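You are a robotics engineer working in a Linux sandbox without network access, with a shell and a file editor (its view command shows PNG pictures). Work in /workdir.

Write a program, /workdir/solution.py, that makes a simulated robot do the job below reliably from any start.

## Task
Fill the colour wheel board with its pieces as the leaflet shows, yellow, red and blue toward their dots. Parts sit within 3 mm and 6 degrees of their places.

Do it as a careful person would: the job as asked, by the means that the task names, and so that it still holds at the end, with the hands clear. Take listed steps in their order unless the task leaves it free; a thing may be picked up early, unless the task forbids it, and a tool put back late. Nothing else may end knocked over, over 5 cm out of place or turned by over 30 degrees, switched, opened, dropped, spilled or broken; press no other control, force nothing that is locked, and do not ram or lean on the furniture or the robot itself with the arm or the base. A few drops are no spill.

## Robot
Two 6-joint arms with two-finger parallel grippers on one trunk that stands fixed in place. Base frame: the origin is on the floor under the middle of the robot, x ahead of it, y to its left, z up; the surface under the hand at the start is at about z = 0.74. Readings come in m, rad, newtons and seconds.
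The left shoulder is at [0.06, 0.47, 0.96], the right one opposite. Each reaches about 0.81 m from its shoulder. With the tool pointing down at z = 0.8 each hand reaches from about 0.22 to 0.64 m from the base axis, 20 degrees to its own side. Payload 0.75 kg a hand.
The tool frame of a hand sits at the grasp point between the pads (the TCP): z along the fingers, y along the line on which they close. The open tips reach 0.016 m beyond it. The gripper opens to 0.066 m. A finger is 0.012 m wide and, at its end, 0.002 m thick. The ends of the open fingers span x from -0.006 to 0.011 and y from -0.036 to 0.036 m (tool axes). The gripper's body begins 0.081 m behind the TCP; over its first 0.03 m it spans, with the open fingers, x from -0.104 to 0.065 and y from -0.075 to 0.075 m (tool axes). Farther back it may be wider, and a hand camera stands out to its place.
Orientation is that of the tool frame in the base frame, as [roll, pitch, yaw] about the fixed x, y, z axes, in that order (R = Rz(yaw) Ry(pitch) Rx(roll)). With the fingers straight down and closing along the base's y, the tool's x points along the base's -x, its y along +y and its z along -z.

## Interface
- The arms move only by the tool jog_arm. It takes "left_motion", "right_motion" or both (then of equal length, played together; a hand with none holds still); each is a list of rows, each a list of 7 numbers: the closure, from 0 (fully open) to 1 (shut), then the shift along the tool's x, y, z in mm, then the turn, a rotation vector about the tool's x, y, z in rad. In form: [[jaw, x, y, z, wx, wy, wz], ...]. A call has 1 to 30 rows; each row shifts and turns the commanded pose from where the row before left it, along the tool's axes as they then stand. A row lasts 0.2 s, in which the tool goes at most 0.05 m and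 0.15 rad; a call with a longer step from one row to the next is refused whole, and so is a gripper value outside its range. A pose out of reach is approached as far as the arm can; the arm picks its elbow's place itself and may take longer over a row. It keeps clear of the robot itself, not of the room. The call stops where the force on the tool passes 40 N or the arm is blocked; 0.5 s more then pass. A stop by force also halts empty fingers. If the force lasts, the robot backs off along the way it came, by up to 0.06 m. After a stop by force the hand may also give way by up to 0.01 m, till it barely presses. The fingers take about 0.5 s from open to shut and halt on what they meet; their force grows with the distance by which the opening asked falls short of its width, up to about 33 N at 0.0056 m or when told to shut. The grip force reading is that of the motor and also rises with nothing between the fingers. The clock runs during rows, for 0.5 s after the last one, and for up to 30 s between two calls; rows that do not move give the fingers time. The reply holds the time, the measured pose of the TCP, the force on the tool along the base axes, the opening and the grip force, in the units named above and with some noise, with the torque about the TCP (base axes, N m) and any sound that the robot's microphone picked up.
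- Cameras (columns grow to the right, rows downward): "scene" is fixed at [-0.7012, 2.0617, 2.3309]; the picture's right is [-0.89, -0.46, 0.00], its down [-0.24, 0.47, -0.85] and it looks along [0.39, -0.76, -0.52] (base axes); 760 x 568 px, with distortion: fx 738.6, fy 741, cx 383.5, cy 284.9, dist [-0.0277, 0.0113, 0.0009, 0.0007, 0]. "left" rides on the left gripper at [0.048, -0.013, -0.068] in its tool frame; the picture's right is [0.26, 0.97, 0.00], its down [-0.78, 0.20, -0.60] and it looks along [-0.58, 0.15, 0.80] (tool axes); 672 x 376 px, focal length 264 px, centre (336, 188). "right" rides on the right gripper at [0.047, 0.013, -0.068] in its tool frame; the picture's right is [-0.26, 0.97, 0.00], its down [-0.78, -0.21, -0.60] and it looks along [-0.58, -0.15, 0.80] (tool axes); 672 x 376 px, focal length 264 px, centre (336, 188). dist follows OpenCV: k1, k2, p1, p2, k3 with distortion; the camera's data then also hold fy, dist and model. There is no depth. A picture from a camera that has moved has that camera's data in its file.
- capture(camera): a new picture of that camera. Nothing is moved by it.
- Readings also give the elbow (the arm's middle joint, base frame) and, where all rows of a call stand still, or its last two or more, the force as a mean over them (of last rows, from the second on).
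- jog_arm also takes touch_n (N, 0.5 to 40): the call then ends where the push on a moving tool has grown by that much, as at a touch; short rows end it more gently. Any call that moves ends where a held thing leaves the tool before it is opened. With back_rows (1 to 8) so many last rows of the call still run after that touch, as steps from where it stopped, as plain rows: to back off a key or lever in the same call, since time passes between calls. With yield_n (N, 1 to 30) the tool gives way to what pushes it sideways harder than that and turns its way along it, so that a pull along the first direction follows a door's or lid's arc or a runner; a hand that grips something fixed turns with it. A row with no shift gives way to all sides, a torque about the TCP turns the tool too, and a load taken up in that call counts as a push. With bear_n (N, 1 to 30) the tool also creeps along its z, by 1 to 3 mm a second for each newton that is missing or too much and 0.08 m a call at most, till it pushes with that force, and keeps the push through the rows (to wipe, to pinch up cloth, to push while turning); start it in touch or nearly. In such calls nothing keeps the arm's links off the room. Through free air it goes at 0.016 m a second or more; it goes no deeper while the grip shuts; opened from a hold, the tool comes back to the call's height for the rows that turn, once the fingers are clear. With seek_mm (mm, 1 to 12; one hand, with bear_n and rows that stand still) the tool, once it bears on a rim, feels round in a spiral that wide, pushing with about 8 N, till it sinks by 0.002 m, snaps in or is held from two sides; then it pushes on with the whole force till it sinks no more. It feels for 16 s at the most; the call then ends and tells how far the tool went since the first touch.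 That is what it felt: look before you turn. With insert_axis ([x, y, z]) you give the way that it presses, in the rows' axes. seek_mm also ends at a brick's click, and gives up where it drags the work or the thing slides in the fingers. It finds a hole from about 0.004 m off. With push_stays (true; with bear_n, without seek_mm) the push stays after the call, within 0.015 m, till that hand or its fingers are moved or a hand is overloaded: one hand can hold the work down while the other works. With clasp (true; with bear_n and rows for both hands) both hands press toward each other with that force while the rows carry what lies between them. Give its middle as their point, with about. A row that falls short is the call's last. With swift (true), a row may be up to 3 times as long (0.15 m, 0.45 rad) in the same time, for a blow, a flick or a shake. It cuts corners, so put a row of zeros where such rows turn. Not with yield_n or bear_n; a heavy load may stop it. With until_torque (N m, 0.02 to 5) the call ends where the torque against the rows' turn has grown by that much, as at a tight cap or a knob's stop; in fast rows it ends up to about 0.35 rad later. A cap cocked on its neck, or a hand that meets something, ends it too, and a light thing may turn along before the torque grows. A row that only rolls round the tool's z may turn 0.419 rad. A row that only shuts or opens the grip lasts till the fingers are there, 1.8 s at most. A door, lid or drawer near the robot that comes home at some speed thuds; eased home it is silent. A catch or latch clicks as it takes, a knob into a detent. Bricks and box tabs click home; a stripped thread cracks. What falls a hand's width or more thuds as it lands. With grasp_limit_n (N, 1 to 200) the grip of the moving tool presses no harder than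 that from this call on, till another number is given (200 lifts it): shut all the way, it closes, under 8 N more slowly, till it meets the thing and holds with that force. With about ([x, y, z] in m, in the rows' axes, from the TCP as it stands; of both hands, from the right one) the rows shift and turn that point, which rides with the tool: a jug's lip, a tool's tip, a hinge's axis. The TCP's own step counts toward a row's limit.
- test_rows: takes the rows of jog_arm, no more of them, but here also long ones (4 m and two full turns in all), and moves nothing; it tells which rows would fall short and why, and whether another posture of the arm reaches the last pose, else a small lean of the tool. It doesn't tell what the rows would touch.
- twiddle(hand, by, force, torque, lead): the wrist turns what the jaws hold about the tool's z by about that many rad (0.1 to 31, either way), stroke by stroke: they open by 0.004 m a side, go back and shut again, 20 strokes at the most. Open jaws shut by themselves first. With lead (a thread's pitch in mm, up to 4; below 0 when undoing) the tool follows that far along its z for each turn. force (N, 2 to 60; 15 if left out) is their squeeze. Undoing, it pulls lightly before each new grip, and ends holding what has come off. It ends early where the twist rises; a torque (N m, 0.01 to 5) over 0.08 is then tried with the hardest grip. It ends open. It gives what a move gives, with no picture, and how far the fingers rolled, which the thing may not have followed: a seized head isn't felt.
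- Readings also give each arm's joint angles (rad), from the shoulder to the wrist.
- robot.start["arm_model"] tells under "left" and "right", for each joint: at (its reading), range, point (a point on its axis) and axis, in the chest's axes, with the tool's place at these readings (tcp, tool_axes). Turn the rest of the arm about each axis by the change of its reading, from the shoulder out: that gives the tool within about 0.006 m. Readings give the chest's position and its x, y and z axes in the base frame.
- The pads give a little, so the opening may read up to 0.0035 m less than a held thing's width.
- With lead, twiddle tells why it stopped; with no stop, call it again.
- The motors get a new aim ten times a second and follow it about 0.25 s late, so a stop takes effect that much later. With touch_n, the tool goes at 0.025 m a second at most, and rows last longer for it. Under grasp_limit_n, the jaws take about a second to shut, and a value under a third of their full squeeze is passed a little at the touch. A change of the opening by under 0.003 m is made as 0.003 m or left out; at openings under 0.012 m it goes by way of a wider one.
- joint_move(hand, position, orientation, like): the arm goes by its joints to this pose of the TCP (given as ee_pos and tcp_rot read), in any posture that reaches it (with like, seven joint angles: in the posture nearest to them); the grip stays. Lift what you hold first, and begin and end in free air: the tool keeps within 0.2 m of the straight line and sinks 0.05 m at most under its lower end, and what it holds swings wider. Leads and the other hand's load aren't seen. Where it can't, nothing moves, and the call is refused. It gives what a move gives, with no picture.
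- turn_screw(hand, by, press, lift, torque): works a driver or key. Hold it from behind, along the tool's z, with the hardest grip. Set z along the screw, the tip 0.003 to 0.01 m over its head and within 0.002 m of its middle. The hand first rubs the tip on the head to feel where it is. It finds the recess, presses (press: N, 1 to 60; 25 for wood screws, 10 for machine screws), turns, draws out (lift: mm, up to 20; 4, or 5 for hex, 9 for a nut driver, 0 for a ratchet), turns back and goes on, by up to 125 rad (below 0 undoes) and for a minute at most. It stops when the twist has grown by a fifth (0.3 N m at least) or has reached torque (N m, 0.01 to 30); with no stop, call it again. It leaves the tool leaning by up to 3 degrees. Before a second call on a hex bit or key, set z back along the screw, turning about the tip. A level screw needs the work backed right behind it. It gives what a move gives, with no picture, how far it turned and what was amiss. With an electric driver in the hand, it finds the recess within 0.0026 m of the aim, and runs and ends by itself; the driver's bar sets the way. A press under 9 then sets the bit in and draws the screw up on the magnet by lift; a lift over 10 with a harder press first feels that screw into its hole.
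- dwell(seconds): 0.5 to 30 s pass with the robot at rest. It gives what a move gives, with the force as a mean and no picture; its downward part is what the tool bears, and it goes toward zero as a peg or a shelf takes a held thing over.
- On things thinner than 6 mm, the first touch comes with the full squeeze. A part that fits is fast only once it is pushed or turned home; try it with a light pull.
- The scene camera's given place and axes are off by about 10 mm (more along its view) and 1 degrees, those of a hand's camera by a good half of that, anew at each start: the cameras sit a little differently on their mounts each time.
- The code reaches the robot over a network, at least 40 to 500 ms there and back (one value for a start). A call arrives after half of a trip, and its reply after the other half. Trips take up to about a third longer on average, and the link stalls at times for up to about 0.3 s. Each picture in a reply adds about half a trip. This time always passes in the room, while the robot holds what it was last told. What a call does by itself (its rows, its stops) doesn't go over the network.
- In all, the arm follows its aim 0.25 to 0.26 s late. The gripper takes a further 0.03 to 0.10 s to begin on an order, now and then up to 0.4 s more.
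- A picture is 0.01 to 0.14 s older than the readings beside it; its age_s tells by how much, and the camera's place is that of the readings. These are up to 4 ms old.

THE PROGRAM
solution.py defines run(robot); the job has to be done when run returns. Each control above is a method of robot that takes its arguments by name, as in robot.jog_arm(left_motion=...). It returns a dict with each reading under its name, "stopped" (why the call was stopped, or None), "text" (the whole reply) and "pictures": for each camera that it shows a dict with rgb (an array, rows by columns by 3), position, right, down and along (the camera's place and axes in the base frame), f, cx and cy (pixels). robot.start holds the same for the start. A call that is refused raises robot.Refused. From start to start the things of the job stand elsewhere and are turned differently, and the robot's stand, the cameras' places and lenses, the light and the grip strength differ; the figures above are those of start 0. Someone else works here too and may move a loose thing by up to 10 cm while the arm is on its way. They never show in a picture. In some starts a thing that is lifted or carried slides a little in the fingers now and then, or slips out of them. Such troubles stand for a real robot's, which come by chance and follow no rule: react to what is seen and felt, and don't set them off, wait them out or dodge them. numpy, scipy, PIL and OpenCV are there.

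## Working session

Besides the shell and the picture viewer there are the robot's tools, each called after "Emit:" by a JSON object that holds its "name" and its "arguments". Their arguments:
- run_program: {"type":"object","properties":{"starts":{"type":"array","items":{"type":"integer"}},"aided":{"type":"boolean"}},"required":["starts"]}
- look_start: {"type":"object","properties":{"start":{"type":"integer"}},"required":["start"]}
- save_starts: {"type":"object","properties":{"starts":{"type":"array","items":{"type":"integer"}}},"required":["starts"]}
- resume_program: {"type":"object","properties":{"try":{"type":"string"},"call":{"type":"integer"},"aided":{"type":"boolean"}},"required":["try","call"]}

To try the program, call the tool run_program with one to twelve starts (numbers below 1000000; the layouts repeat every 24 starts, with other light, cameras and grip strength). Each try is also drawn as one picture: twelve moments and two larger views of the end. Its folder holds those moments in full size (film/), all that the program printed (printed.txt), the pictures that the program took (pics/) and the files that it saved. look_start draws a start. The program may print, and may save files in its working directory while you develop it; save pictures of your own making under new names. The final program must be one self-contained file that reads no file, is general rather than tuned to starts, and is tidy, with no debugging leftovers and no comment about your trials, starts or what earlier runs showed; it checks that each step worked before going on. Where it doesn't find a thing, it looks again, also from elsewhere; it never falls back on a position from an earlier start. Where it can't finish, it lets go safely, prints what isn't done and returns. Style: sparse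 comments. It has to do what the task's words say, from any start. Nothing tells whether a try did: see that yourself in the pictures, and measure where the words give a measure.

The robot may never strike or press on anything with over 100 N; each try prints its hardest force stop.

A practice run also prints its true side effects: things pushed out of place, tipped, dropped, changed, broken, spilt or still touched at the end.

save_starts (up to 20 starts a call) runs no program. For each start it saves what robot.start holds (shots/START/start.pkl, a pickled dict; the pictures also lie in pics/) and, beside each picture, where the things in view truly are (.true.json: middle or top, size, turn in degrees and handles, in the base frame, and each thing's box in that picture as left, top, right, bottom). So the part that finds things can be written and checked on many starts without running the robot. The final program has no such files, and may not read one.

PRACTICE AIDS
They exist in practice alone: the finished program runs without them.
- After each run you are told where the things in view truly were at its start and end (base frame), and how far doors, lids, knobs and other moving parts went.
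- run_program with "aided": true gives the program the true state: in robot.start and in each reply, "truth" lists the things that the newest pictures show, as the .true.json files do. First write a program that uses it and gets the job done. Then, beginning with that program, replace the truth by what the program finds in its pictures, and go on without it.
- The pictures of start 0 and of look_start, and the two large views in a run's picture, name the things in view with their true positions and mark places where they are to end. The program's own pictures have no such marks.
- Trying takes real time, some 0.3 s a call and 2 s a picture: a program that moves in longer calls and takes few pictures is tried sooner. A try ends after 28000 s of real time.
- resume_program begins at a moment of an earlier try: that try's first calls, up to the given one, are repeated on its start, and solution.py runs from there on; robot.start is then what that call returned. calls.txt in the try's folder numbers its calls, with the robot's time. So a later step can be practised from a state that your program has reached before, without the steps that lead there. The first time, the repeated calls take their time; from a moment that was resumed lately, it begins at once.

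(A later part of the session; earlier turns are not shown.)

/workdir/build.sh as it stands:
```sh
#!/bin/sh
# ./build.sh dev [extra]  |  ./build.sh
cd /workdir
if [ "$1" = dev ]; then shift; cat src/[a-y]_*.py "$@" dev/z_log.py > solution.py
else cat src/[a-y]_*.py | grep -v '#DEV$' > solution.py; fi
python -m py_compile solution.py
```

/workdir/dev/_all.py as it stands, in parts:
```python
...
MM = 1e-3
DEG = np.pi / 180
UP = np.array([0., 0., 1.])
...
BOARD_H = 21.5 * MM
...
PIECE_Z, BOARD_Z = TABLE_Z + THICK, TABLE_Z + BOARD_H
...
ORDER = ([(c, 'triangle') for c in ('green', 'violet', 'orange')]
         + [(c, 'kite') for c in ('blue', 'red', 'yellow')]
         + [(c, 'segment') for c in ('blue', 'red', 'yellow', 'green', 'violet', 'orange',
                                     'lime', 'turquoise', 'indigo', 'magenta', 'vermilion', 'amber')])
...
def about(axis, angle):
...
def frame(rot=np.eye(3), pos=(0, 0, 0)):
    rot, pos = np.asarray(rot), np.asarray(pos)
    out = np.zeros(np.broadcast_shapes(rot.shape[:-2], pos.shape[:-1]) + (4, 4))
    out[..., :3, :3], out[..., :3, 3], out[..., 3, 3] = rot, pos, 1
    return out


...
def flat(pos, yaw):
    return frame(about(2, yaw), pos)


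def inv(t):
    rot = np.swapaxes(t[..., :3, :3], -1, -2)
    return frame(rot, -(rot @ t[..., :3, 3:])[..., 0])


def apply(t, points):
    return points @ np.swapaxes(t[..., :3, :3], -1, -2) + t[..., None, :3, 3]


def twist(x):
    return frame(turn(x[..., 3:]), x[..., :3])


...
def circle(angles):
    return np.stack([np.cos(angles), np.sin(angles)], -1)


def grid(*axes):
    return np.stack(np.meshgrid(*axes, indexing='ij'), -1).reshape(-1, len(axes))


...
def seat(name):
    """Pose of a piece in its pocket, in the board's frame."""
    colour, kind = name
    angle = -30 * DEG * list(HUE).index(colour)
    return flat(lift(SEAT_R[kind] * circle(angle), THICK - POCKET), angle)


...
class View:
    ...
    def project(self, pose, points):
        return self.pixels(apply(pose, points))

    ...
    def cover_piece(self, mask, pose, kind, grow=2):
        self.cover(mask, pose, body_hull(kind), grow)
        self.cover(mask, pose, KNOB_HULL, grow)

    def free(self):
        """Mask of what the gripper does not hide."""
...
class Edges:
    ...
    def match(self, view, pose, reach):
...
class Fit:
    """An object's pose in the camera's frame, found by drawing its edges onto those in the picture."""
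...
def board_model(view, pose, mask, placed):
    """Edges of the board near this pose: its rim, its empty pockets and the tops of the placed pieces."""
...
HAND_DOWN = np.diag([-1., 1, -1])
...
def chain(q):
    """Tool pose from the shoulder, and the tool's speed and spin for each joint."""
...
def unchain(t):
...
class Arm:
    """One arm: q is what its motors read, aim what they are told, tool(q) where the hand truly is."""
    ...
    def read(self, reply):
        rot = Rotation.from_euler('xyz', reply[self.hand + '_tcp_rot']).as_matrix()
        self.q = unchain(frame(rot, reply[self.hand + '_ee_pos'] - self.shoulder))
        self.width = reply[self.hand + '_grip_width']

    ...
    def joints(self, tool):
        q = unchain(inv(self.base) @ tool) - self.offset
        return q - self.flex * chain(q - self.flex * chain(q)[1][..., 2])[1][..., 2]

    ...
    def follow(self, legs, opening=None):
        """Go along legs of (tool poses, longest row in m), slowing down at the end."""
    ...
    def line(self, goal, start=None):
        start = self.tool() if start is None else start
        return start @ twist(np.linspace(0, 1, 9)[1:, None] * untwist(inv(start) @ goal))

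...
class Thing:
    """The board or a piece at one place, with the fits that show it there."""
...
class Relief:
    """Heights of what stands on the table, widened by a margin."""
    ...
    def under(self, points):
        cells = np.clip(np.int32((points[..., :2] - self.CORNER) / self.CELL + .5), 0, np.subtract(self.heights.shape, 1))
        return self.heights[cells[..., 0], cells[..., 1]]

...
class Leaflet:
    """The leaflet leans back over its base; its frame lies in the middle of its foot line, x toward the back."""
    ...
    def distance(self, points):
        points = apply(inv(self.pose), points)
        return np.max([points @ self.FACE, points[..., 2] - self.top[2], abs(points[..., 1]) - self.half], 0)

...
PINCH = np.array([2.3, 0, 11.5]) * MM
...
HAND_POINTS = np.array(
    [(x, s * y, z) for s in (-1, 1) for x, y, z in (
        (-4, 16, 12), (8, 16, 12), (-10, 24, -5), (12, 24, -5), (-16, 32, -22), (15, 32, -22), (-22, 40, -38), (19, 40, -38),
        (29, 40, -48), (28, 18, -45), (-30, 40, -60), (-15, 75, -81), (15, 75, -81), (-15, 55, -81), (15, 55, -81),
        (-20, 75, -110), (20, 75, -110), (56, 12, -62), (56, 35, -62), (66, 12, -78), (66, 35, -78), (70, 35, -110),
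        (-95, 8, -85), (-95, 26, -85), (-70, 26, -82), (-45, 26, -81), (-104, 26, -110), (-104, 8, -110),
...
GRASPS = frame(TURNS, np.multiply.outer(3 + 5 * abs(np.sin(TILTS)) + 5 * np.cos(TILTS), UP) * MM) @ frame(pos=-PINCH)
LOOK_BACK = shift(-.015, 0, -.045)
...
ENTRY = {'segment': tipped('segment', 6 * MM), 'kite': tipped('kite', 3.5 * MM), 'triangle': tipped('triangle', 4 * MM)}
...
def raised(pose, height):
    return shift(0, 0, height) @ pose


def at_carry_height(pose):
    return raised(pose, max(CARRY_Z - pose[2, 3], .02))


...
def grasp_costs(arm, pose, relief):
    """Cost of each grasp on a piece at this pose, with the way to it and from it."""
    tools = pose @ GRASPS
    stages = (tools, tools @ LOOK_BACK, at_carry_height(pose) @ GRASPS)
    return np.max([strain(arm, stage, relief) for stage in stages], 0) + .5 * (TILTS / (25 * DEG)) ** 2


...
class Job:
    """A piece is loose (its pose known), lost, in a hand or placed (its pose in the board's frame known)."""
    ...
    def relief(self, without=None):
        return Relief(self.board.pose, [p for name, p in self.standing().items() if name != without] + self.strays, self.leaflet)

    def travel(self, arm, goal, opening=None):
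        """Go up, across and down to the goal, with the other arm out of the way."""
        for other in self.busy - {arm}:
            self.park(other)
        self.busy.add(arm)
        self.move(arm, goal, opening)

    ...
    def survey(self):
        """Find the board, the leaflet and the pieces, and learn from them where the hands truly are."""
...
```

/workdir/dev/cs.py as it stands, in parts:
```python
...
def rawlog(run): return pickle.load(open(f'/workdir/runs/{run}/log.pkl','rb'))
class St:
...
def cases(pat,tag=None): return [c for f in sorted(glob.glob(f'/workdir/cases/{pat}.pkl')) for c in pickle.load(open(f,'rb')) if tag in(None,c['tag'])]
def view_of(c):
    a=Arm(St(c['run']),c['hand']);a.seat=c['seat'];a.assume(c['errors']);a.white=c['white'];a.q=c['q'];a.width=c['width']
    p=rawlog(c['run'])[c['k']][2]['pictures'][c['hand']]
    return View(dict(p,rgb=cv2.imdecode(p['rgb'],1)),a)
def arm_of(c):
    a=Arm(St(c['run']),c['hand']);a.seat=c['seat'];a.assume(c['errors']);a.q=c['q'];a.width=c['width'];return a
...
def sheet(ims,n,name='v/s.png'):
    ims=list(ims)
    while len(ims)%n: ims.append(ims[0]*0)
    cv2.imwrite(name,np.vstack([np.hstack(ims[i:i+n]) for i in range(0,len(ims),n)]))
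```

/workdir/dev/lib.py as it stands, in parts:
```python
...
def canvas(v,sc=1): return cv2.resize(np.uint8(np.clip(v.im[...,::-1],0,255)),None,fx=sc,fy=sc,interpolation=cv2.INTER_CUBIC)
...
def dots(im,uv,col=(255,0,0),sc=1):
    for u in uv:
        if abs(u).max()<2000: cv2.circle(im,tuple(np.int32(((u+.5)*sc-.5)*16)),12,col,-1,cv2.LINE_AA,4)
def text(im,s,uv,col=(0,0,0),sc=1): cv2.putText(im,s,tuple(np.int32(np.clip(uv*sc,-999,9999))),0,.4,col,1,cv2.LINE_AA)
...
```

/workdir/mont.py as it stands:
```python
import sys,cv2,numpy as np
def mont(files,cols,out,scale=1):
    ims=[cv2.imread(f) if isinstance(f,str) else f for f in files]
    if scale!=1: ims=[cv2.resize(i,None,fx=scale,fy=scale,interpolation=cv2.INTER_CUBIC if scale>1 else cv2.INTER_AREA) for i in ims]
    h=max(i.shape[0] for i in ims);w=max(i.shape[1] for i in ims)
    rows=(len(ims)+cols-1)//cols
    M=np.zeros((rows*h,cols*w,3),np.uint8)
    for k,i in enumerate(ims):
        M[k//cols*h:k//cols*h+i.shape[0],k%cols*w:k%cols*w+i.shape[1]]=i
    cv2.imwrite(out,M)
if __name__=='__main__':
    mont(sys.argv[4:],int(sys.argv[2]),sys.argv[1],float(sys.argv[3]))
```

```bash
cd /workdir && cat > dev/a1.py <<'E'
from cs import *
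def trace(run):
    L=rawlog(run);A={h:Arm(St(run),h) for h in('left','right')};C={h:chain(A[h].aim)[0] for h in A};out={}
    for k,(n,kw,r) in enumerate(L):
        if n=='jog_arm' and isinstance(r,dict):
            h='left' if 'left_motion' in kw else 'right';aims=[unchain(C[h])]
            for row in kw[h+'_motion']:
                C[h]=C[h]@twist(np.array(row[1:])*(1e-3,1e-3,1e-3,1,1,1));aims.append(unchain(C[h]))
            q0=A[h].q.copy();A[h].read(r)
            if r['stopped']: C[h]=chain(A[h].q)[0]
            out[k]=dict(h=h,aims=np.array(aims),q0=q0,q=A[h].q.copy(),r=r,jaw=row[0])
    return out
if __name__=='__main__':
    T=trace(sys.argv[1])
    for k in range(int(sys.argv[2]),int(sys.argv[3])):
        if k in T:
            t=T[k];print(k,t['h'][0],len(t['aims'])-1,'q',t['q'].round(2),'dq',((t['q']-t['q0'])*1e3).round().astype(int),'aim-q',((t['aims'][-1]-t['q'])*1e3).round().astype(int),t['r'][t['h']+'_contact_force'],round(t['jaw'],1))
E
python dev/a1.py 013_start14 160 183; python dev/a1.py 013_start21 128 143
```

```text
160 l 3 q [-0.95  0.78  1.4  -0.14  0.61 -2.73] dq [ 0  4 -4  6 19 10] aim-q [-4 10  1  7 -5 -7] [-7.5, 10.8, 3.8] 0.6
161 l 3 q [-0.95  0.78  1.4  -0.15  0.62 -2.72] dq [ 1  0 -5 -4  3  3] aim-q [ -4  11   1  14  -8 -17] [-8.1, 10.4, 3.4] 0.6
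162 l 1 q [-0.95  0.78  1.4  -0.14  0.62 -2.73] dq [ 0  0  0  9 -1 -6] aim-q [ -4  10   1   5  -7 -11] [-6.7, 8.8, 3.6] 1.0
163 l 7 q [-0.95  0.66  1.37 -0.11  0.77 -2.77] dq [  -3 -115  -28   30  149  -37] aim-q [ -3 -34  -3  -2   0   4] [0.6, 0.2, -8.0] 1.0
165 l 7 q [-0.82  0.88  0.97 -0.05  0.87 -2.49] dq [ 132  211 -398   53  100  274] aim-q [ 1  8 -4  4 -3  2] [-12.8, 14.0, 1.9] 1.0
167 l 6 q [-0.82  0.91  1.01 -0.06  0.77 -2.49] dq [  0  38  40  -8 -94   2] aim-q [  1   6  16   2 -13   0] [0.6, -1.2, 4.4] 1.0
169 l 3 q [-0.82  0.92  1.02 -0.06  0.76 -2.48] dq [  0   9  10   5 -12   8] aim-q [ 1 10  5  8 -6 -4] [-7.3, 6.5, 2.0] 1.0
170 l 3 q [-0.82  0.93  1.02 -0.06  0.76 -2.49] dq [ 0  4 -2  0 -1 -4] aim-q [  1   6   7   7 -11  -9] [-10.3, 10.9, 2.9] 1.0
171 l 3 q [-0.82  0.93  1.02 -0.06  0.75 -2.49] dq [ 0  1 -2 -1 -9 -4] aim-q [ 1  5  9 -3 -8  3] [-7.2, 7.2, 2.8] 1.0
172 l 3 q [-0.82  0.93  1.02 -0.06  0.77 -2.48] dq [ 0  1  0 -6 15  9] aim-q [ 1  4  9  1 -6  0] [-5.8, 6.4, 2.1] 1.0
173 l 5 q [-0.82  0.94  1.01 -0.06  0.74 -2.48] dq [  1   8  -4   1 -25   5] aim-q [  0   5  13   9 -11  -5] [-1.2, 0.9, 3.4] 1.0
174 l 5 q [-0.82  0.93  1.02 -0.06  0.74 -2.49] dq [ 0 -1  8  0 -5 -8] aim-q [ 0  6 13  9 -6 -8] [0.2, 0.1, 2.7] 1.0
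175 l 5 q [-0.82  0.94  1.03 -0.1   0.75 -2.47] dq [  3   1   3 -35  15  18] aim-q [-16   6  10  -1  14 -11] [8.6, -3.0, 2.6] 1.0
176 l 5 q [-0.79  1.06  0.76 -0.18  1.03 -2.44] dq [  31  123 -264  -84  276   27] aim-q [-12  12  -6 -12   5  -2] [-13.0, 18.8, 2.2] 1.0
177 l 4 q [-0.78  1.07  0.74 -0.18  1.04 -2.44] dq [  2  12 -19  -5  10   0] aim-q [-14  11  10  -2  -4  -2] [5.2, 0.1, 4.3] 1.0
178 l 4 q [-0.78  1.08  0.74 -0.18  1.04 -2.44] dq [ 0  5 -5  2  0 -1] aim-q [-14  11  17   1  -2  -1] [10.0, -6.4, 5.3] 1.0
179 l 2 q [-0.78  1.07  0.72 -0.18  1.05 -2.44] dq [  0  -3 -21   1  16  -3] aim-q [ -2  -9  25   1 -20   1] [-7.5, 8.2, 1.1] 1.0
180 l 1 q [-0.78  1.07  0.72 -0.18  1.05 -2.44] dq [ 0  1 -1  0  0  0] aim-q [ -2 -10  26   1 -20   1] [-5.0, 3.7, 0.4] 0.6
181 l 6 q [-0.75  0.91  0.96 -0.21  1.   -2.39] dq [  32 -168  242  -25  -58   55] aim-q [  1 -38  12   4 -12  -2] [17.3, -15.8, -4.2] 0.6
128 l 7 q [-0.5   0.74  1.24 -0.07  0.86  0.38] dq [   0 -109  -24   20  141  -21] aim-q [  1 -35  -9   6   3  -6] [-1.5, 1.0, -7.5] 1.0
130 l 8 q [-0.76  0.9   0.95  0.    0.86 -0.03] dq [-261  159 -292   75    5 -403] aim-q [ -3   9 -13   1   5  -1] [-15.2, 15.3, -0.1] 1.0
132 l 6 q [-0.76  0.95  0.96 -0.01  0.81 -0.02] dq [  2  49   6 -11 -54   9] aim-q [  2   4  13   0 -14   2] [-0.4, 0.2, 3.4] 1.0
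134 l 3 q [-0.76  0.95  0.98 -0.01  0.77 -0.02] dq [  1   0  21   0 -37   1] aim-q [  1   4  13   0 -10   9] [2.9, -4.9, 3.4] 1.0
135 l 5 q [-0.76  0.95  1.   -0.02  0.74  0.01] dq [  0   5  21 -11 -35  23] aim-q [  1  -1  26   5 -22  -2] [1.7, -4.2, 3.0] 1.0
136 l 5 q [-0.76  0.95  1.01 -0.01  0.74 -0.01] dq [  0   1  10  14   5 -13] aim-q [ 6 -1 17 12 10  0] [10.9, -13.2, 1.2] 1.0
137 l 5 q [-0.78  1.12  0.64  0.07  1.11 -0.05] dq [ -18  169 -369   70  364  -42] aim-q [ 2 -2 11  3 -7  0] [-19.4, 17.6, 2.1] 1.0
138 l 4 q [-0.78  1.13  0.63  0.07  1.12 -0.05] dq [ -1   9 -15   1  10  -3] aim-q [  2  -2  24   1 -15   3] [-17.9, 17.1, 4.3] 1.0
139 l 2 q [-0.78  1.13  0.61  0.07  1.12 -0.05] dq [  0   1 -13   1   9   2] aim-q [ -2 -14  15   2 -12  -3] [-15.5, 14.5, 0.0] 1.0
140 l 1 q [-0.78  1.13  0.59  0.07  1.14 -0.05] dq [  0   3 -19   0  13  -1] aim-q [ -2 -17  34   2 -25  -1] [-6.0, 6.3, 1.8] 0.6
141 l 6 q [-0.78  1.11  0.52  0.06  1.24 -0.05] dq [ -1 -22 -73  -6 100   2] aim-q [  0 -53  24  -7 -15   6] [-3.5, 3.4, -5.6] 0.6
```

```bash
cd /workdir && cat > dev/a2.py <<'E'
from a1 import *
import matplotlib; matplotlib.use('Agg'); import matplotlib.pyplot as plt
fig,ax=plt.subplots(3,6,figsize=(20,10))
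for i,n in enumerate((21,14,6,0,5,18)):
    run=f'013_start{n}';T=trace(run);L=rawlog(run);R=[]
    for k,t in T.items():
        if k+1<len(L) and L[k+1][0]=='capture' and len(t['aims'])>5:
            d=t['aims'][-1]-t['aims'][-5];R.append(np.r_[t['q'],t['aims'][-1]-t['q'],d,t['h']=='left'])
    R=np.array(R)
    for row,j in enumerate((1,2,4)):
        for s,col in((1,'rm'),(-1,'bc')):
          for h in(0,1):
            m=(s*R[:,12+j]>.03)&(R[:,18]==h);ax[row,i].plot(R[m,2],R[m,6+j]*1e3,col[h]+'.')
        ax[row,i].set_ylim(-60,50);ax[row,i].grid();ax[row,i].set_title(f'{n} joint {j}')
plt.tight_layout();plt.savefig('v/s.png',dpi=75)
E
python dev/a2.py
```

```text
Traceback (most recent call last):
  File "/workdir/dev/a2.py", line 2, in <module>
    import matplotlib; matplotlib.use('Agg'); import matplotlib.pyplot as plt
    ^^^^^^^^^^^^^^^^^
ModuleNotFoundError: No module named 'matplotlib'
```

View /workdir/v/s.png

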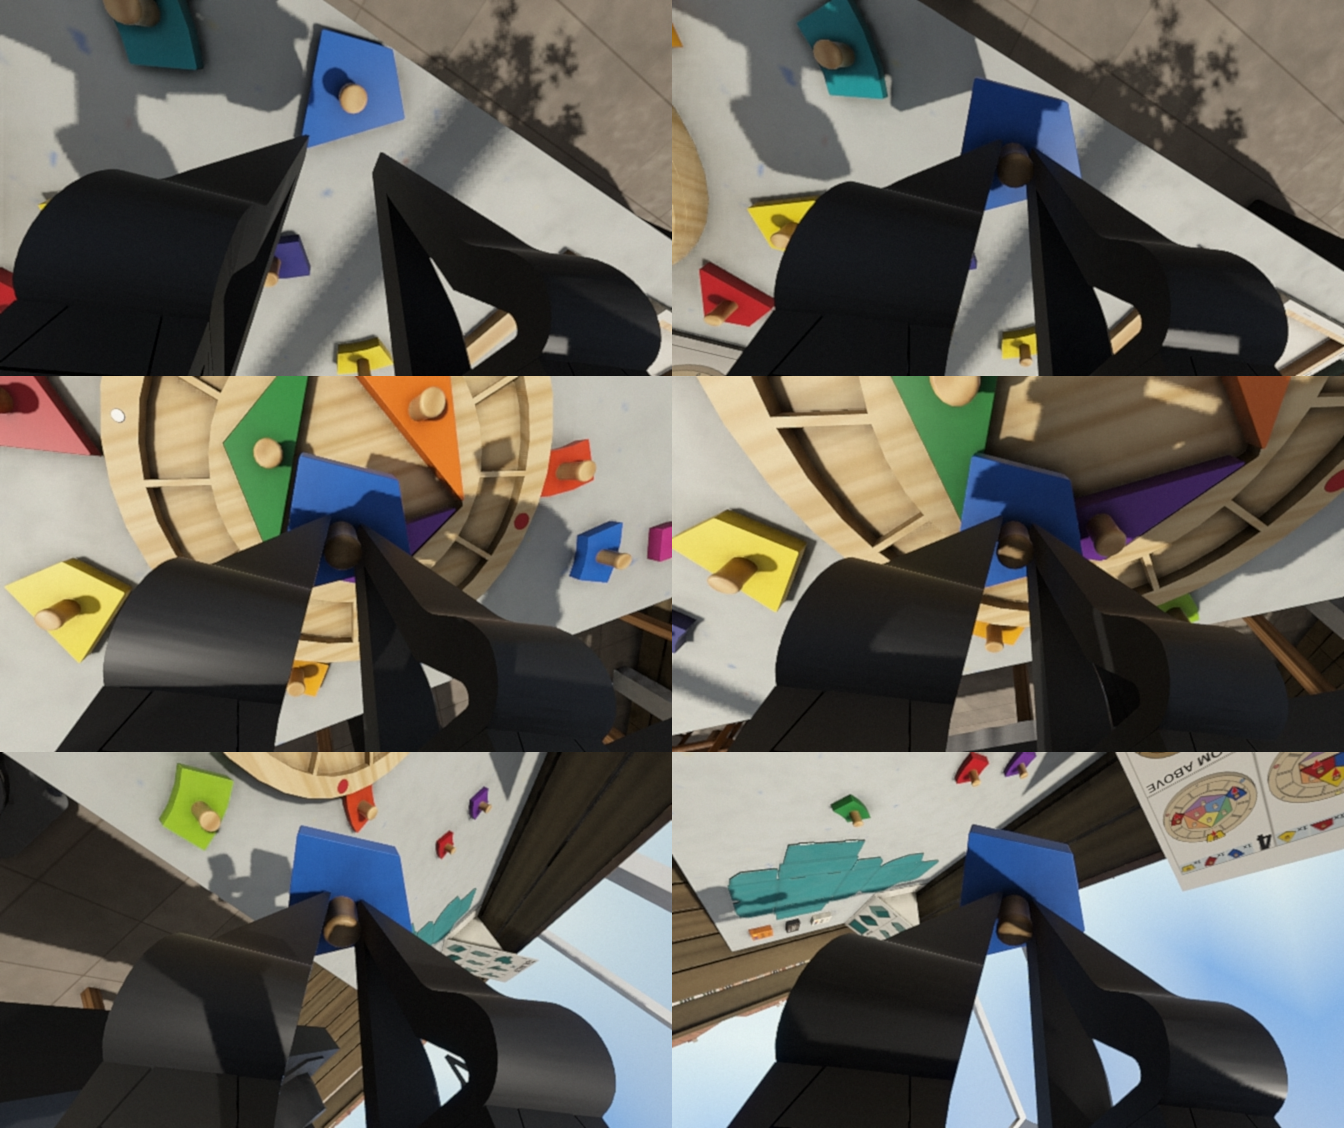

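```bash
cd /workdir && cat > dev/a2.py <<'E'
from a1 import *
ims={}
for i,n in enumerate((21,14,6,0,5,18)):
    run=f'013_start{n}';T=trace(run);L=rawlog(run);R=[]
    for k,t in T.items():
        if k+1<len(L) and L[k+1][0]=='capture' and len(t['aims'])>5:
            d=t['aims'][-1]-t['aims'][-5];R.append(np.r_[t['q'],t['aims'][-1]-t['q'],d,t['h']=='left',k])
    R=np.array(R)
    for row,j in enumerate((1,2,4)):
        im=np.full((240,240,3),255,np.uint8)
        for y in(-40,-20,0,20,40): cv2.line(im,(0,120-2*y),(240,120-2*y),(200,200,200) if y else (90,90,90))
        for x in(.5,1,1.5,2): cv2.line(im,(int(x*100),0),(int(x*100),240),(200,200,200))
        for r in R:
            if abs(r[12+j])>.03: cv2.circle(im,(int(r[2]*100),int(120-2e3*r[6+j])),2,[[(255,0,0),(200,200,0)],[(0,0,255),(255,0,255)]][int(r[12+j]>0)][int(r[18])],-1)
        text(im,f'{n} joint {j}',np.array([5,12]));ims[row,i]=im
sheet([ims[r,i] for r in range(3) for i in range(6)],6)
E
python dev/a2.py
```

```text
(no output)
```

View /workdir/v/s.png

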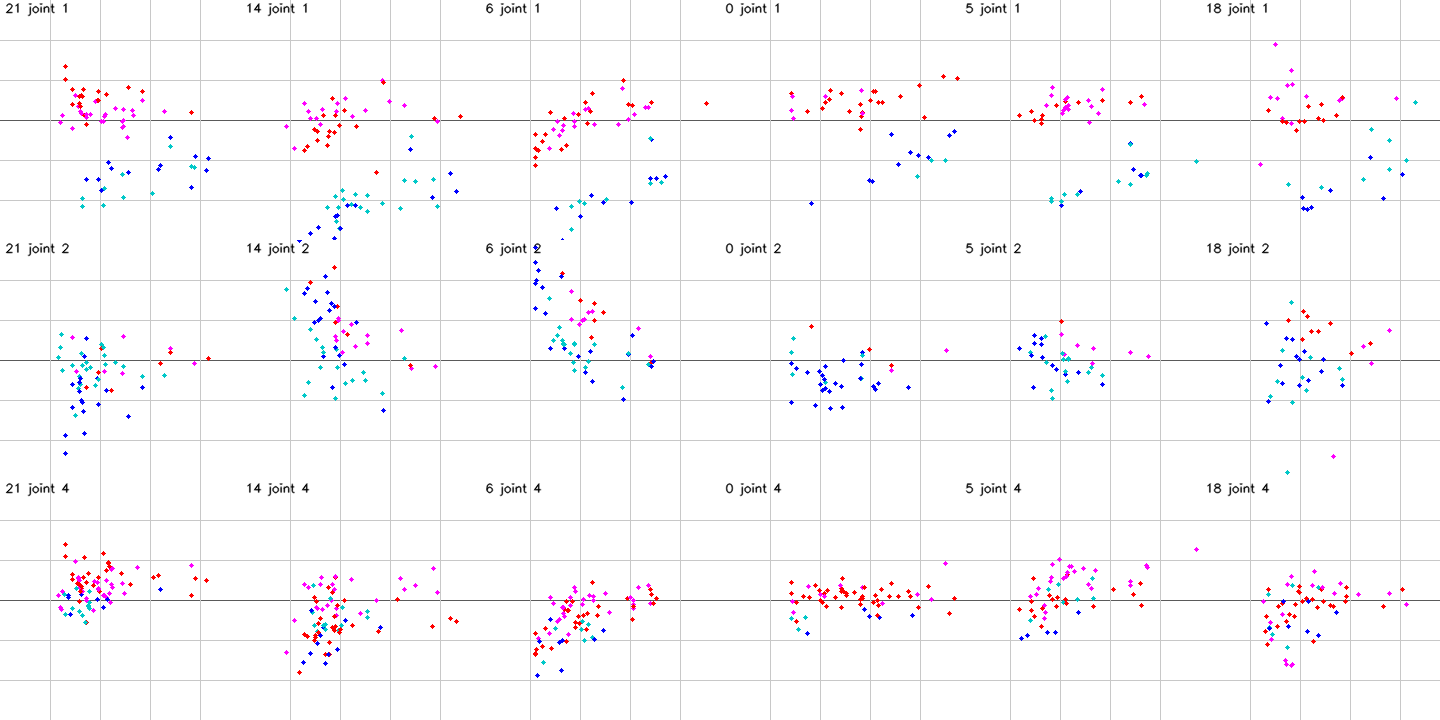

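```bash
cd /workdir && cat > dev/a3.py <<'E'
from a1 import *
def rowsof(run,h):
    T=trace(run);L=rawlog(run);R=[]
    for k,t in T.items():
        if t['r']['stopped'] and t['h']==h: break
        if t['h']==h and k+1<len(L) and L[k+1][0]=='capture' and len(t['aims'])>5:
            d=t['aims'][-1]-t['aims'][-5];R.append((k,t['q'],t['aims'][-1]-t['q'],d))
    return R
def design(q,d):
    T,sp,ax=chain(q);J=np.c_[sp,ax].T
    p=T[:3,3]-(.3,0,0);X=np.eye(6);X[:3,3:]=np.array([[0,p[2],-p[1]],[-p[2],0,p[0]],[p[1],-p[0],0]])
    g=sp[:,2]
    return np.c_[np.linalg.solve(J,X),np.diag(np.sign(d)),np.diag(g)[:,[1,2,4]],np.diag(np.sign(d)*abs(g))[:,[1,2]]]
for n in (21,14,6,0,5,18):
  for h in('left','right'):
    R=rowsof(f'013_start{n}',h)
    A=np.array([design(q,d) for k,q,s,d in R]);b=np.array([s for k,q,s,d in R]);w=np.array([abs(d)>.02 for k,q,s,d in R])
    x=np.linalg.lstsq(np.vstack([A[w],.05*np.eye(17)]),np.r_[b[w],np.zeros(17)],rcond=None)[0];r=(A@x-b)
    print(n,h[0],len(R),'e',(x[:6]*1e3).round(1),'stick',(x[6:12]*1e3).round(),'g',(x[12:]*1e3).round(),'rms',np.sqrt((r**2*w).sum(0)/w.sum(0)*1e6).round(1))
s=rawlog('013_start14')[0][2];print(s['arm_model']['left'],s['left_ee_pos'],s['left_tcp_rot'],s['left_joint angles'],s['chest position'])
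E
python dev/a3.py
```

```text
21 l 124 e [ 0.3  0.2 -1.9 14.   9.8 -1.4] stick [ 2.  7. -4.  2.  4.  4.] g [53.  2. 39. 22. 24.] rms [1.2 3.8 8.6 3.1 6.3 4.1]
21 r 103 e [  0.3   2.1  -4.  -12.3  14.8  -0.8] stick [ 4. 12. 14.  3.  4.  4.] g [ 60.  -7.  77.  15. -34.] rms [2.3 4.2 9.9 3.6 6.1 4.5]
14 l 57 e [-2.7  1.4 -1.5 20.1 12.4  0.8] stick [4. 6. 1. 3. 3. 4.] g [41. 35. -1. 30. 17.] rms [2.5 4.6 4.8 3.7 5.2 4.3]
14 r 98 e [ -2.9  -2.4   0.2 -15.7   4.8   2.6] stick [ 2. 10.  1.  3.  3.  3.] g [ 30.  49. -12.  22.   8.] rms [ 2.2  6.6 12.2  5.3  8.7  6.5]
6 l 107 e [-3.1  1.1 -2.7  9.8 15.7  0.9] stick [ 2. 10.  6.  2.  5.  3.] g [43. 28. 19. 20.  9.] rms [1.6 3.6 5.9 3.8 5.1 4.1]
6 r 83 e [ -2.   -2.7  -3.1 -18.1  18.    0.1] stick [ 2. 15. 12.  3.  2.  4.] g [ 47.  27.  38.  13. -15.] rms [2.1 4.4 9.8 4.4 6.9 5.1]
0 l 34 e [-1.2  1.1 -2.6 19.9 15.4 -0.2] stick [ 1. 11. -6.  3.  5.  3.] g [53. 11. 23. 20. 43.] rms [2.5 4.8 5.1 2.1 4.9 3.4]
0 r 128 e [ 0.3 -0.5 -6.7 -5.6 19.2  0.3] stick [2. 1. 9. 4. 5. 3.] g [59. 21. 21. 37. -7.] rms [2.5 4.8 7.  2.6 5.1 4.1]
5 l 93 e [-0.3  0.1 -2.   9.9 13.   1.4] stick [ 3. 11. 10.  2.  4.  2.] g [ 48.  -7.  52.  20. -19.] rms [1.4 3.6 6.9 3.5 8.  3.6]
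5 r 56 e [ -0.7  -0.6  -4.  -16.7  14.2   1.7] stick [ 1.  9. 10.  5.  5.  3.] g [56. 15. 24. 24. -9.] rms [1.7 3.5 6.  3.6 4.9 3. ]
18 l 37 e [-63.   63.   83.7  61.9 -81.1 288.7] stick [ 131.  896. -567.   11.   14.  286.] g [ -901.   312.  -734. -2048.  1892.] rms [375.8 221.3 267.4 218.5 268.6 409.4]
18 r 86 e [ -1.1  -1.6  -1.7 -12.4   7.2  -1.2] stick [ 2.  8. 28.  3.  3.  3.] g [ 47.  13.  32.  26. -58.] rms [ 1.9  4.8 10.   4.5  6.2  3.9]
{'at': [0.92153, 0.3749, 0.0, 1.19433, 0.00227, 1.58424, 0.92014], 'range': [[-3.05433, 3.05433], [-1.81514, 1.22173], [0.0, 0.0], [0.03491, 3.10669], [-3.05433, 3.05433], [-1.8326, 2.19911], [-3.05433, 3.05433]], 'point': [[0.06, 0.47, -0.048], [0.06, 0.47, 0.0], [0.06, 0.47, 0.0], [0.1599, 0.3384, 0.2574], [0.2808, 0.179, 0.2577], [0.3413, 0.0994, 0.2578], [0.3403, 0.1002, 0.1531]], 'axis': [[0.0, 0.0, -1.0], [0.7966, 0.6046, 0.0], [0.0, 0.0, 0.0], [0.7966, 0.6046, 0.0], [-0.6046, 0.7966, -0.0015], [0.7966, 0.6046, -0.0023], [0.0091, -0.0082, 0.9999]], 'slides': [False, False, False, False, False, False, False], 'tcp': [0.3395, 0.101, 0.0581], 'tool_axes': [[-1.0, 0.0006, 0.0083], [0.0007, 1.0, 0.0082], [-0.0083, 0.0082, -0.9999]]} [0.3396, 0.1009, 1.018] [3.133, -0.009, 3.141] [0.922, 0.375, 0.0, 1.194, 0.002, 1.585, 0.92] [0.0, -0.0, 0.96]
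```

```bash
cd /workdir && cat > dev/x_sync.py <<'E'
def run(robot):
    job = Job(robot)
    for arm in job.arms:
        pos = np.array(robot.start[arm.hand + '_ee_pos']) + (0, 0, .01)
        r = robot.joint_move(hand=arm.hand, position=pos.tolist(), orientation=[np.pi, 0, np.pi], like=robot.start[arm.hand + '_joint angles'])
        print(r['time'], pos, r[arm.hand + '_ee_pos'], r[arm.hand + '_tcp_rot'], r['stopped'], r['text'][:80] if not r['text'].startswith('time') else '')
        arm.read(r); arm.aim = unchain(frame(HAND_DOWN, pos - arm.shoulder))
    job.survey()
    rng = np.random.default_rng(0)
    for arm in job.arms:
        n = 0
        while n < 22:
            s = np.sign(arm.shoulder[1])
            pose = flat((rng.uniform(.3, .62), s * rng.uniform(-.05, .4), .83), 0)
            c = grasp_costs(arm, pose, job.relief()) + 4 * rng.random((36, 1))
            if c.min() > 20: continue
            g = GRASPS[np.unravel_index(c.argmin(), c.shape)]
            try:
                job.travel(arm, pose @ g); arm.follow([(arm.line(raised(pose @ g, -.03)), .012)]); arm.follow([(arm.line(raised(pose @ g, .02)), .015)]); n += 1
            except Setback as e: print(e)
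E
./build.sh dev dev/x_sync.py
```

```text
(no output)
```

Emit:
{"name": "run_program", "arguments": {"starts": [14,6], "aided": true}}

```text
start 14: the program ran to its end; ended at 468 s after 179 calls; force stops 0; side effects: none; picture: runs/014_start14/film.png
truly, at the start (base frame, m): yellow segment middle [0.387, 0.449, 0.752], turned -158.0 degrees; amber segment middle [0.392, 0.193, 0.753], turned 20.0 degrees; orange segment middle [0.428, 0.371, 0.752], turned -126.0 degrees; vermilion segment middle [0.45, -0.125, 0.753], turned -84.0 degrees; red segment middle [0.586, -0.491, 0.752], turned -122.0 degrees; magenta segment middle [0.555, -0.195, 0.753], turned 67.0 degrees; violet segment middle [0.454, -0.38, 0.752], turned 91.0 degrees; indigo segment middle [0.401, 0.271, 0.753], turned 175.0 degrees; blue segment middle [0.448, -0.228, 0.752], turned -40.0 degrees; green segment middle [0.39, -0.383, 0.752], turned 45.0 degrees; lime segment middle [0.422, 0.128, 0.753], turned 162.0 degrees; yellow kite middle [0.665, 0.273, 0.752], turned -108.0 degrees; red kite middle [0.608, 0.433, 0.752], turned 84.0 degrees; blue kite middle [0.483, 0.211, 0.752], turned 84.0 degrees; orange triangle middle [0.698, -0.416, 0.752], turned 161.0 degrees; violet triangle middle [0.665, -0.293, 0.752], turned -18.0 degrees
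truly, at the end (base frame, m): yellow segment middle [0.387, 0.449, 0.752], turned -158.0 degrees; amber segment middle [0.392, 0.193, 0.753], turned 20.0 degrees; orange segment middle [0.428, 0.371, 0.752], turned -126.0 degrees; vermilion segment middle [0.45, -0.125, 0.753], turned -84.0 degrees; red segment middle [0.586, -0.491, 0.752], turned -122.0 degrees; magenta segment middle [0.555, -0.195, 0.753], turned 67.0 degrees; violet segment middle [0.454, -0.38, 0.752], turned 91.0 degrees; indigo segment middle [0.401, 0.271, 0.753], turned 175.0 degrees; blue segment middle [0.448, -0.228, 0.752], turned -40.0 degrees; turquoise segment middle [0.502, 0.409, 0.753], turned 178.0 degrees; green segment middle [0.39, -0.383, 0.752], turned 45.0 degrees; lime segment middle [0.422, 0.128, 0.753], turned 162.0 degrees; yellow kite middle [0.665, 0.273, 0.752], turned -108.0 degrees; red kite middle [0.608, 0.433, 0.752], turned 84.0 degrees; blue kite middle [0.483, 0.211, 0.752], turned 84.0 degrees; orange triangle middle [0.698, -0.416, 0.752], turned 161.0 degrees
1.4 [0.34 0.1  1.03] [0.3393, 0.1019, 1.0228] [3.129, -0.011, -3.141] None 
2.3 [ 0.27 -0.11  1.09] [0.2674, -0.1128, 1.0848] [-3.131, -0.005, -3.14] None 
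calls 180 sim 467.9 real 457 cpu 42

start 6: the program ran to its end; ended at 471 s after 178 calls; force stops 0; side effects: none; picture: runs/014_start6/film.png
truly, at the start (base frame, m): yellow segment middle [0.514, 0.345, 0.752], turned 127.0 degrees; amber segment middle [0.399, 0.024, 0.753], turned 25.0 degrees; orange segment middle [0.416, 0.183, 0.752], turned -152.0 degrees; vermilion segment middle [0.755, -0.319, 0.753], turned -139.0 degrees; red segment middle [0.433, -0.128, 0.752], turned 80.0 degrees; magenta segment middle [0.434, -0.206, 0.753], turned 3.0 degrees; violet segment middle [0.442, -0.418, 0.752], turned -73.0 degrees; indigo segment middle [0.573, 0.48, 0.753], turned 119.0 degrees; blue segment middle [0.525, -0.105, 0.752], turned -147.0 degrees; turquoise segment middle [0.497, 0.445, 0.753], turned -137.0 degrees; green segment middle [0.637, -0.41, 0.752], turned -119.0 degrees; lime segment middle [0.419, 0.342, 0.753], turned 68.0 degrees; yellow kite middle [0.597, 0.344, 0.752], turned 170.0 degrees; red kite middle [0.729, 0.398, 0.752], turned -173.0 degrees; blue kite middle [0.605, 0.209, 0.752], turned -145.0 degrees; orange triangle middle [0.522, -0.323, 0.752], turned 156.0 degrees
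truly, at the end (base frame, m): yellow segment middle [0.514, 0.345, 0.752], turned 127.0 degrees; amber segment middle [0.399, 0.024, 0.753], turned 25.0 degrees; orange segment middle [0.46, 0.229, 0.752], turned -148.0 degrees; vermilion segment middle [0.755, -0.319, 0.753], turned -139.0 degrees; red segment middle [0.433, -0.128, 0.752], turned 80.0 degrees; magenta segment middle [0.434, -0.206, 0.753], turned 3.0 degrees; violet segment middle [0.442, -0.418, 0.752], turned -73.0 degrees; indigo segment middle [0.573, 0.48, 0.753], turned 119.0 degrees; blue segment middle [0.525, -0.105, 0.752], turned -147.0 degrees; turquoise segment middle [0.497, 0.445, 0.753], turned -137.0 degrees; green segment middle [0.637, -0.41, 0.752], turned -119.0 degrees; lime segment middle [0.419, 0.342, 0.753], turned 68.0 degrees; yellow kite middle [0.597, 0.344, 0.752], turned 170.0 degrees; red kite middle [0.729, 0.398, 0.752], turned -173.0 degrees; blue kite middle [0.605, 0.209, 0.752], turned -145.0 degrees; orange triangle middle [0.522, -0.323, 0.752], turned 156.0 degrees
0.9 [0.36 0.21 1.05] [0.3617, 0.21, 1.0453] [3.13, -0.012, 3.14] None 
1.8 [ 0.34 -0.11  0.99] [0.3359, -0.1102, 0.9772] [-3.124, -0.012, 3.141] None 
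calls 179 sim 471.2 real 460 cpu 44
```

```bash
cd /workdir && python - <<'E'
s=open('dev/a1.py').read()
s=s.replace("        if n=='jog_arm' and","        if n=='joint_move' and isinstance(r,dict):\n            h=kw['hand'];C[h]=frame(Rotation.from_euler('xyz',kw['orientation']).as_matrix(),np.array(kw['position'])-A[h].shoulder);A[h].read(r)\n        if n=='jog_arm' and")
open('dev/a1.py','w').write(s)
E
cat > dev/a4.py <<'E'
from a1 import *
def last_heading(aims,q0):
    d=np.zeros(6)
    for j in range(6):
        a=aims[:,j];k=len(a)-1
        while k>0 and abs(a[-1]-a[k])<.03: k-=1
        d[j]=a[-1]-a[k]
    return d
def design(q,d):
    T,sp,ax=chain(q);J=np.c_[sp,ax].T
    p=T[:3,3]-(.3,0,0);X=np.eye(6);X[:3,3:]=np.array([[0,p[2],-p[1]],[-p[2],0,p[0]],[p[1],-p[0],0]])
    g=sp[:,2]
    return np.c_[np.linalg.solve(J,X),np.diag(np.sign(d)),np.diag(g)[:,1:5],np.diag(np.sign(d)*abs(g))[:,[1,2]]]
for run in sys.argv[1:]:
  T=trace(run)
  for h in('left','right'):
    R=[(k,t['q'],t['aims'][-1]-t['q'],last_heading(t['aims'],t['q0'])) for k,t in T.items() if t['h']==h and len(t['aims'])>3]
    A=np.array([design(q,d) for k,q,s,d in R]);b=np.array([s for k,q,s,d in R]);w=np.array([abs(d)>=.03 for k,q,s,d in R])
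    for lam in(.02,1e3):
        x=np.linalg.lstsq(np.vstack([A[w],np.diag([lam]*6+[.02]*12)]),np.r_[b[w],np.zeros(18)],rcond=None)[0];r=(A@x-b)
        print(run,h[0],len(R),'e',(x[:6]*1e3).round(1),'stick',(x[6:12]*1e3).round(),'g',(x[12:16]*1e3).round(),(x[16:]*1e3).round(),'rms',np.sqrt((r**2*w).sum(0)/w.sum(0)*1e6).round(1))
E
python dev/a4.py 014_start14 014_start6
```

```text
014_start14 l 80 e [ 0.8  0.7  1.2  1.3  0.4 -1.4] stick [ 3. 10. 15.  2.  3.  4.] g [50. 24. 35. -9.] [ 22. -28.] rms [1.9 3.9 6.8 3.  5.5 4.4]
014_start14 l 80 e [ 0.  0.  0. -0.  0. -0.] stick [ 3.  9. 15.  2.  4.  5.] g [ 51.  28.  21. -64.] [ 24. -27.] rms [2.2 4.3 7.5 3.  6.3 4.1]
014_start14 r 79 e [ 0.  -0.9 -0.4 -2.   2.6  0.7] stick [ 3. 10.  3.  2.  3.  4.] g [55. 22. 51. 33.] [21. 11.] rms [2.3 3.3 6.4 3.3 4.4 4.9]
014_start14 r 79 e [ 0. -0. -0.  0.  0.  0.] stick [3. 9. 4. 2. 3. 4.] g [55.  8. 45. 70.] [22.  7.] rms [2.7 3.5 7.1 3.2 4.7 5.1]
014_start6 l 80 e [-0.9 -0.2 -0.5 -0.9  1.4  1.3] stick [ 2.  6. 23.  2.  3.  5.] g [44. 39.  9. -6.] [ 27. -62.] rms [2.3 3.6 6.3 2.3 4.2 3.9]
014_start6 l 80 e [-0. -0. -0.  0. -0.  0.] stick [ 2.  6. 23.  2.  3.  5.] g [45. 31. 31. 23.] [ 26. -64.] rms [2.4 3.7 6.7 2.2 4.2 4. ]
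014_start6 r 78 e [ 0.1  0.1 -1.2 -2.3  2.7  1.5] stick [2. 7. 9. 1. 2. 3.] g [51. 29. 41. 30.] [ 26. -11.] rms [1.5 3.3 6.  2.9 4.7 3. ]
014_start6 r 78 e [-0. -0. -0. -0. -0.  0.] stick [2. 6. 9. 1. 2. 3.] g [45. 22. 35. 57.] [ 26. -13.] rms [1.9 3.6 6.1 3.  4.9 3.1]
```

```bash
cd /workdir && cat > dev/p6.py <<'E'
from cs import *
import lib
for run in ('013_start21','013_start14','013_start6','013_start0','013_start5','013_start18'):
    C=cases(run,'pick');arms=[arm_of([c for c in C if c['hand']==h][-1]) for h in('left','right')]
    name=('yellow','segment');board=flat((.545,0,BOARD_Z),0)
    relief=Relief(board,[Thing(n[1],board@seat(n)) for n in ORDER[:ORDER.index(name)]],Leaflet(flat(board[:3,3]+(.135,-.015,-BOARD_H),0)));pocket=board@seat(name)
    for arm in arms:
        print(run,arm.hand,(arm.errors[:12]*1e3).round())
        if run[9:] not in('21','14'): continue
        for t in(-43,-46,-49,-52,-55):
            Y=np.arange(72)*5*DEG;t*=DEG
            G=frame(about(2,Y)@about(1,t)@HAND_DOWN,(3+5*abs(np.sin(t))+5*np.cos(t))*UP*MM)@frame(pos=-PINCH)
            T=np.array([pocket@G,pocket@G@LOOK_BACK,at_carry_height(pocket)@G,pocket@ENTRY['segment']@G])
            q=arm.joints(T);P=apply(T,HAND_POINTS);g=np.minimum(P[...,2]-relief.under(P),relief.leaflet.distance(P)-.008).min(-1)
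            m=np.minimum((1.2-q[...,1]).min(0)*.2,g.min(0)+.003)-(q[...,2].min(0)<.25);k=m.argmax()
            print('   ',round(t/DEG),k*5,'q1',q[:,k,1].round(3),'q2',q[:,k,2].round(2),'gap',(g[:,k]*1e3).round(1),HAND_POINTS[(P[3,k,:,2]-relief.under(P[3,k])).argmin()]*1e3)
E
python dev/p6.py
```

```text
013_start21 left [ 14. -10.  11. -35.   2. -41.   0.  -3.   3.  -3. -11.   0.]
    -43 320 q1 [1.35 1.09 1.26 1.21] q2 [0.34 0.73 0.35 0.68] gap [ 8.8 49.  59.3  2.8] [ 56. -12. -62.]
    -46 320 q1 [1.27 1.05 1.18 1.19] q2 [0.54 0.84 0.55 0.76] gap [ 6.5 47.7 57.  -2. ] [ 56. -12. -62.]
    -49 320 q1 [1.23 1.02 1.13 1.18] q2 [0.65 0.94 0.67 0.82] gap [ 1.7 46.3 52.2 -6.7] [ 56. -12. -62.]
    -52 315 q1 [1.21 1.   1.1  1.17] q2 [0.72 1.   0.75 0.87] gap [ 8.2 44.7 58.7  2.1] [ 66. -35. -78.]
    -55 315 q1 [1.19 0.99 1.08 1.17] q2 [0.79 1.07 0.82 0.9 ] gap [ 8.  43.1 58.5 -3.6] [ 66. -35. -78.]
013_start21 right [  4.   4.  -3.  -3.  -4. -24.   0.   5. -10.  12.  16.   0.]
    -43 40 q1 [1.35 1.08 1.26 1.21] q2 [0.35 0.74 0.36 0.69] gap [ 8.8 49.  59.3  2.8] [ 56.  12. -62.]
    -46 40 q1 [1.26 1.04 1.17 1.18] q2 [0.55 0.85 0.56 0.77] gap [ 6.5 47.7 57.  -2. ] [ 56.  12. -62.]
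    -49 40 q1 [1.22 1.01 1.12 1.17] q2 [0.66 0.95 0.68 0.83] gap [ 1.7 46.3 52.2 -6.7] [ 56.  12. -62.]
    -52 45 q1 [1.2  0.99 1.1  1.16] q2 [0.73 1.01 0.76 0.87] gap [ 8.2 44.7 58.7  2.1] [ 66.  35. -78.]
    -55 50 q1 [1.2  0.99 1.09 1.17] q2 [0.77 1.05 0.8  0.89] gap [ 8.  43.1 58.5 -2.7] [ 66.  35. -78.]
013_start14 left [ 13.   0.  -0.  -2.  54. -23.   0.   6. -30.  -2.  24.   0.]
    -43 320 q1 [1.35 1.08 1.26 1.21] q2 [0.34 0.73 0.35 0.68] gap [ 8.8 49.  59.3  2.8] [ 56. -12. -62.]
    -46 320 q1 [1.26 1.04 1.17 1.19] q2 [0.54 0.84 0.56 0.76] gap [ 6.5 47.7 57.  -2. ] [ 56. -12. -62.]
    -49 320 q1 [1.22 1.01 1.12 1.17] q2 [0.65 0.94 0.67 0.82] gap [ 1.7 46.3 52.2 -6.7] [ 56. -12. -62.]
    -52 315 q1 [1.2  1.   1.1  1.17] q2 [0.72 1.   0.75 0.86] gap [ 8.2 44.7 58.7  2.1] [ 66. -35. -78.]
    -55 310 q1 [1.2  1.   1.1  1.17] q2 [0.76 1.04 0.79 0.88] gap [ 8.  43.1 58.5 -2.7] [ 66. -35. -78.]
013_start14 right [ 18.  -7.  -0. -15.  -7.  28.   0.   5. -14.   2.  -3.   0.]
    -43 40 q1 [1.35 1.09 1.26 1.21] q2 [0.34 0.73 0.35 0.69] gap [ 8.8 49.  59.3  2.8] [ 56.  12. -62.]
    -46 40 q1 [1.26 1.04 1.17 1.19] q2 [0.54 0.85 0.56 0.76] gap [ 6.5 47.7 57.  -2. ] [ 56.  12. -62.]
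    -49 40 q1 [1.22 1.01 1.13 1.17] q2 [0.66 0.94 0.68 0.83] gap [ 1.7 46.3 52.2 -6.7] [ 56.  12. -62.]
    -52 45 q1 [1.2  1.   1.1  1.17] q2 [0.73 1.01 0.76 0.87] gap [ 8.2 44.7 58.7  2.1] [ 66.  35. -78.]
    -55 50 q1 [1.2  1.   1.1  1.17] q2 [0.76 1.05 0.8  0.89] gap [ 8.  43.1 58.5 -2.7] [ 66.  35. -78.]
013_start6 left [-17.  -2.  -4.  54.  -3.  23.   0.  -1. -14.  -4.   3.   0.]
013_start6 right [-11.   0.  -3.  29.   0.  34.   0.   9. -31.  19.  24.   0.]
013_start0 left [  6.  -5.   9. -22.  20. -30.   0.  -5.   4. -12.  -5.   0.]
013_start0 right [ 0.  5. -6. -4. 38. 16.  0. 11. -6.  6.  4.  0.]
013_start5 left [  9.  -4.  -5. -30.   6.  -8.   0.   3. -15.  -5.  11.   0.]
013_start5 right [  2.  -6.   3. -12.  11.  27.   0.   1.   1.   6.  -6.   0.]
013_start18 left [ -2.  -5.  -4.  -6. -15. 100.   0.  -1.  -7. -15.  -9.   0.]
013_start18 right [-24.  -3.   2.  61.  -0. -29.   0.   1.   6.   3.  -8.   0.]
```

```bash
cd /workdir && cat > dev/b2.py <<'E'
from cs import *
def boardfit(c,v,start,reach=8):
    mask=v.free()
    if c['held'] is not None: v.cover_piece(mask,inv(v.arm.mount)@c['held'],c['name'][1],4)
    for n,p in c['loose'].items(): v.cover_piece(mask,inv(v.pose)@p,n[1])
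    model=board_model(v,start,mask,{n:Thing(n[1],p) for n,p in c['placed'].items()})
    return Fit(v,start,model,[3*MM]*2+[MM]+[.2*DEG]*2+[DEG],(reach,6,4,3,2,2)),model
if __name__=='__main__':
    ims=[]
    for run,k in((21,295),(21,352),(6,358),(6,449),(14,793),(18,705)):
        c=[c for c in cases(f'013_start{run}','board') if c['k']==k][0];v=view_of(c);f,model=boardfit(c,v,c['start']);im=canvas(v,1.25)[:400]
        for e in model(f.pose):
            p,found,n,s,w=e.match(v,f.pose,2);uv=v.project(f.pose,p);g=s*np.exp(-((uv-found)**2).sum(1))
            dots(im,uv[g>.4],(0,255,0),1.25);dots(im,uv[g<=.4],(255,0,255),1.25)
        ims.append(im)
    sheet(ims,2)
E
python dev/b2.py
```

```text
(no output)
```

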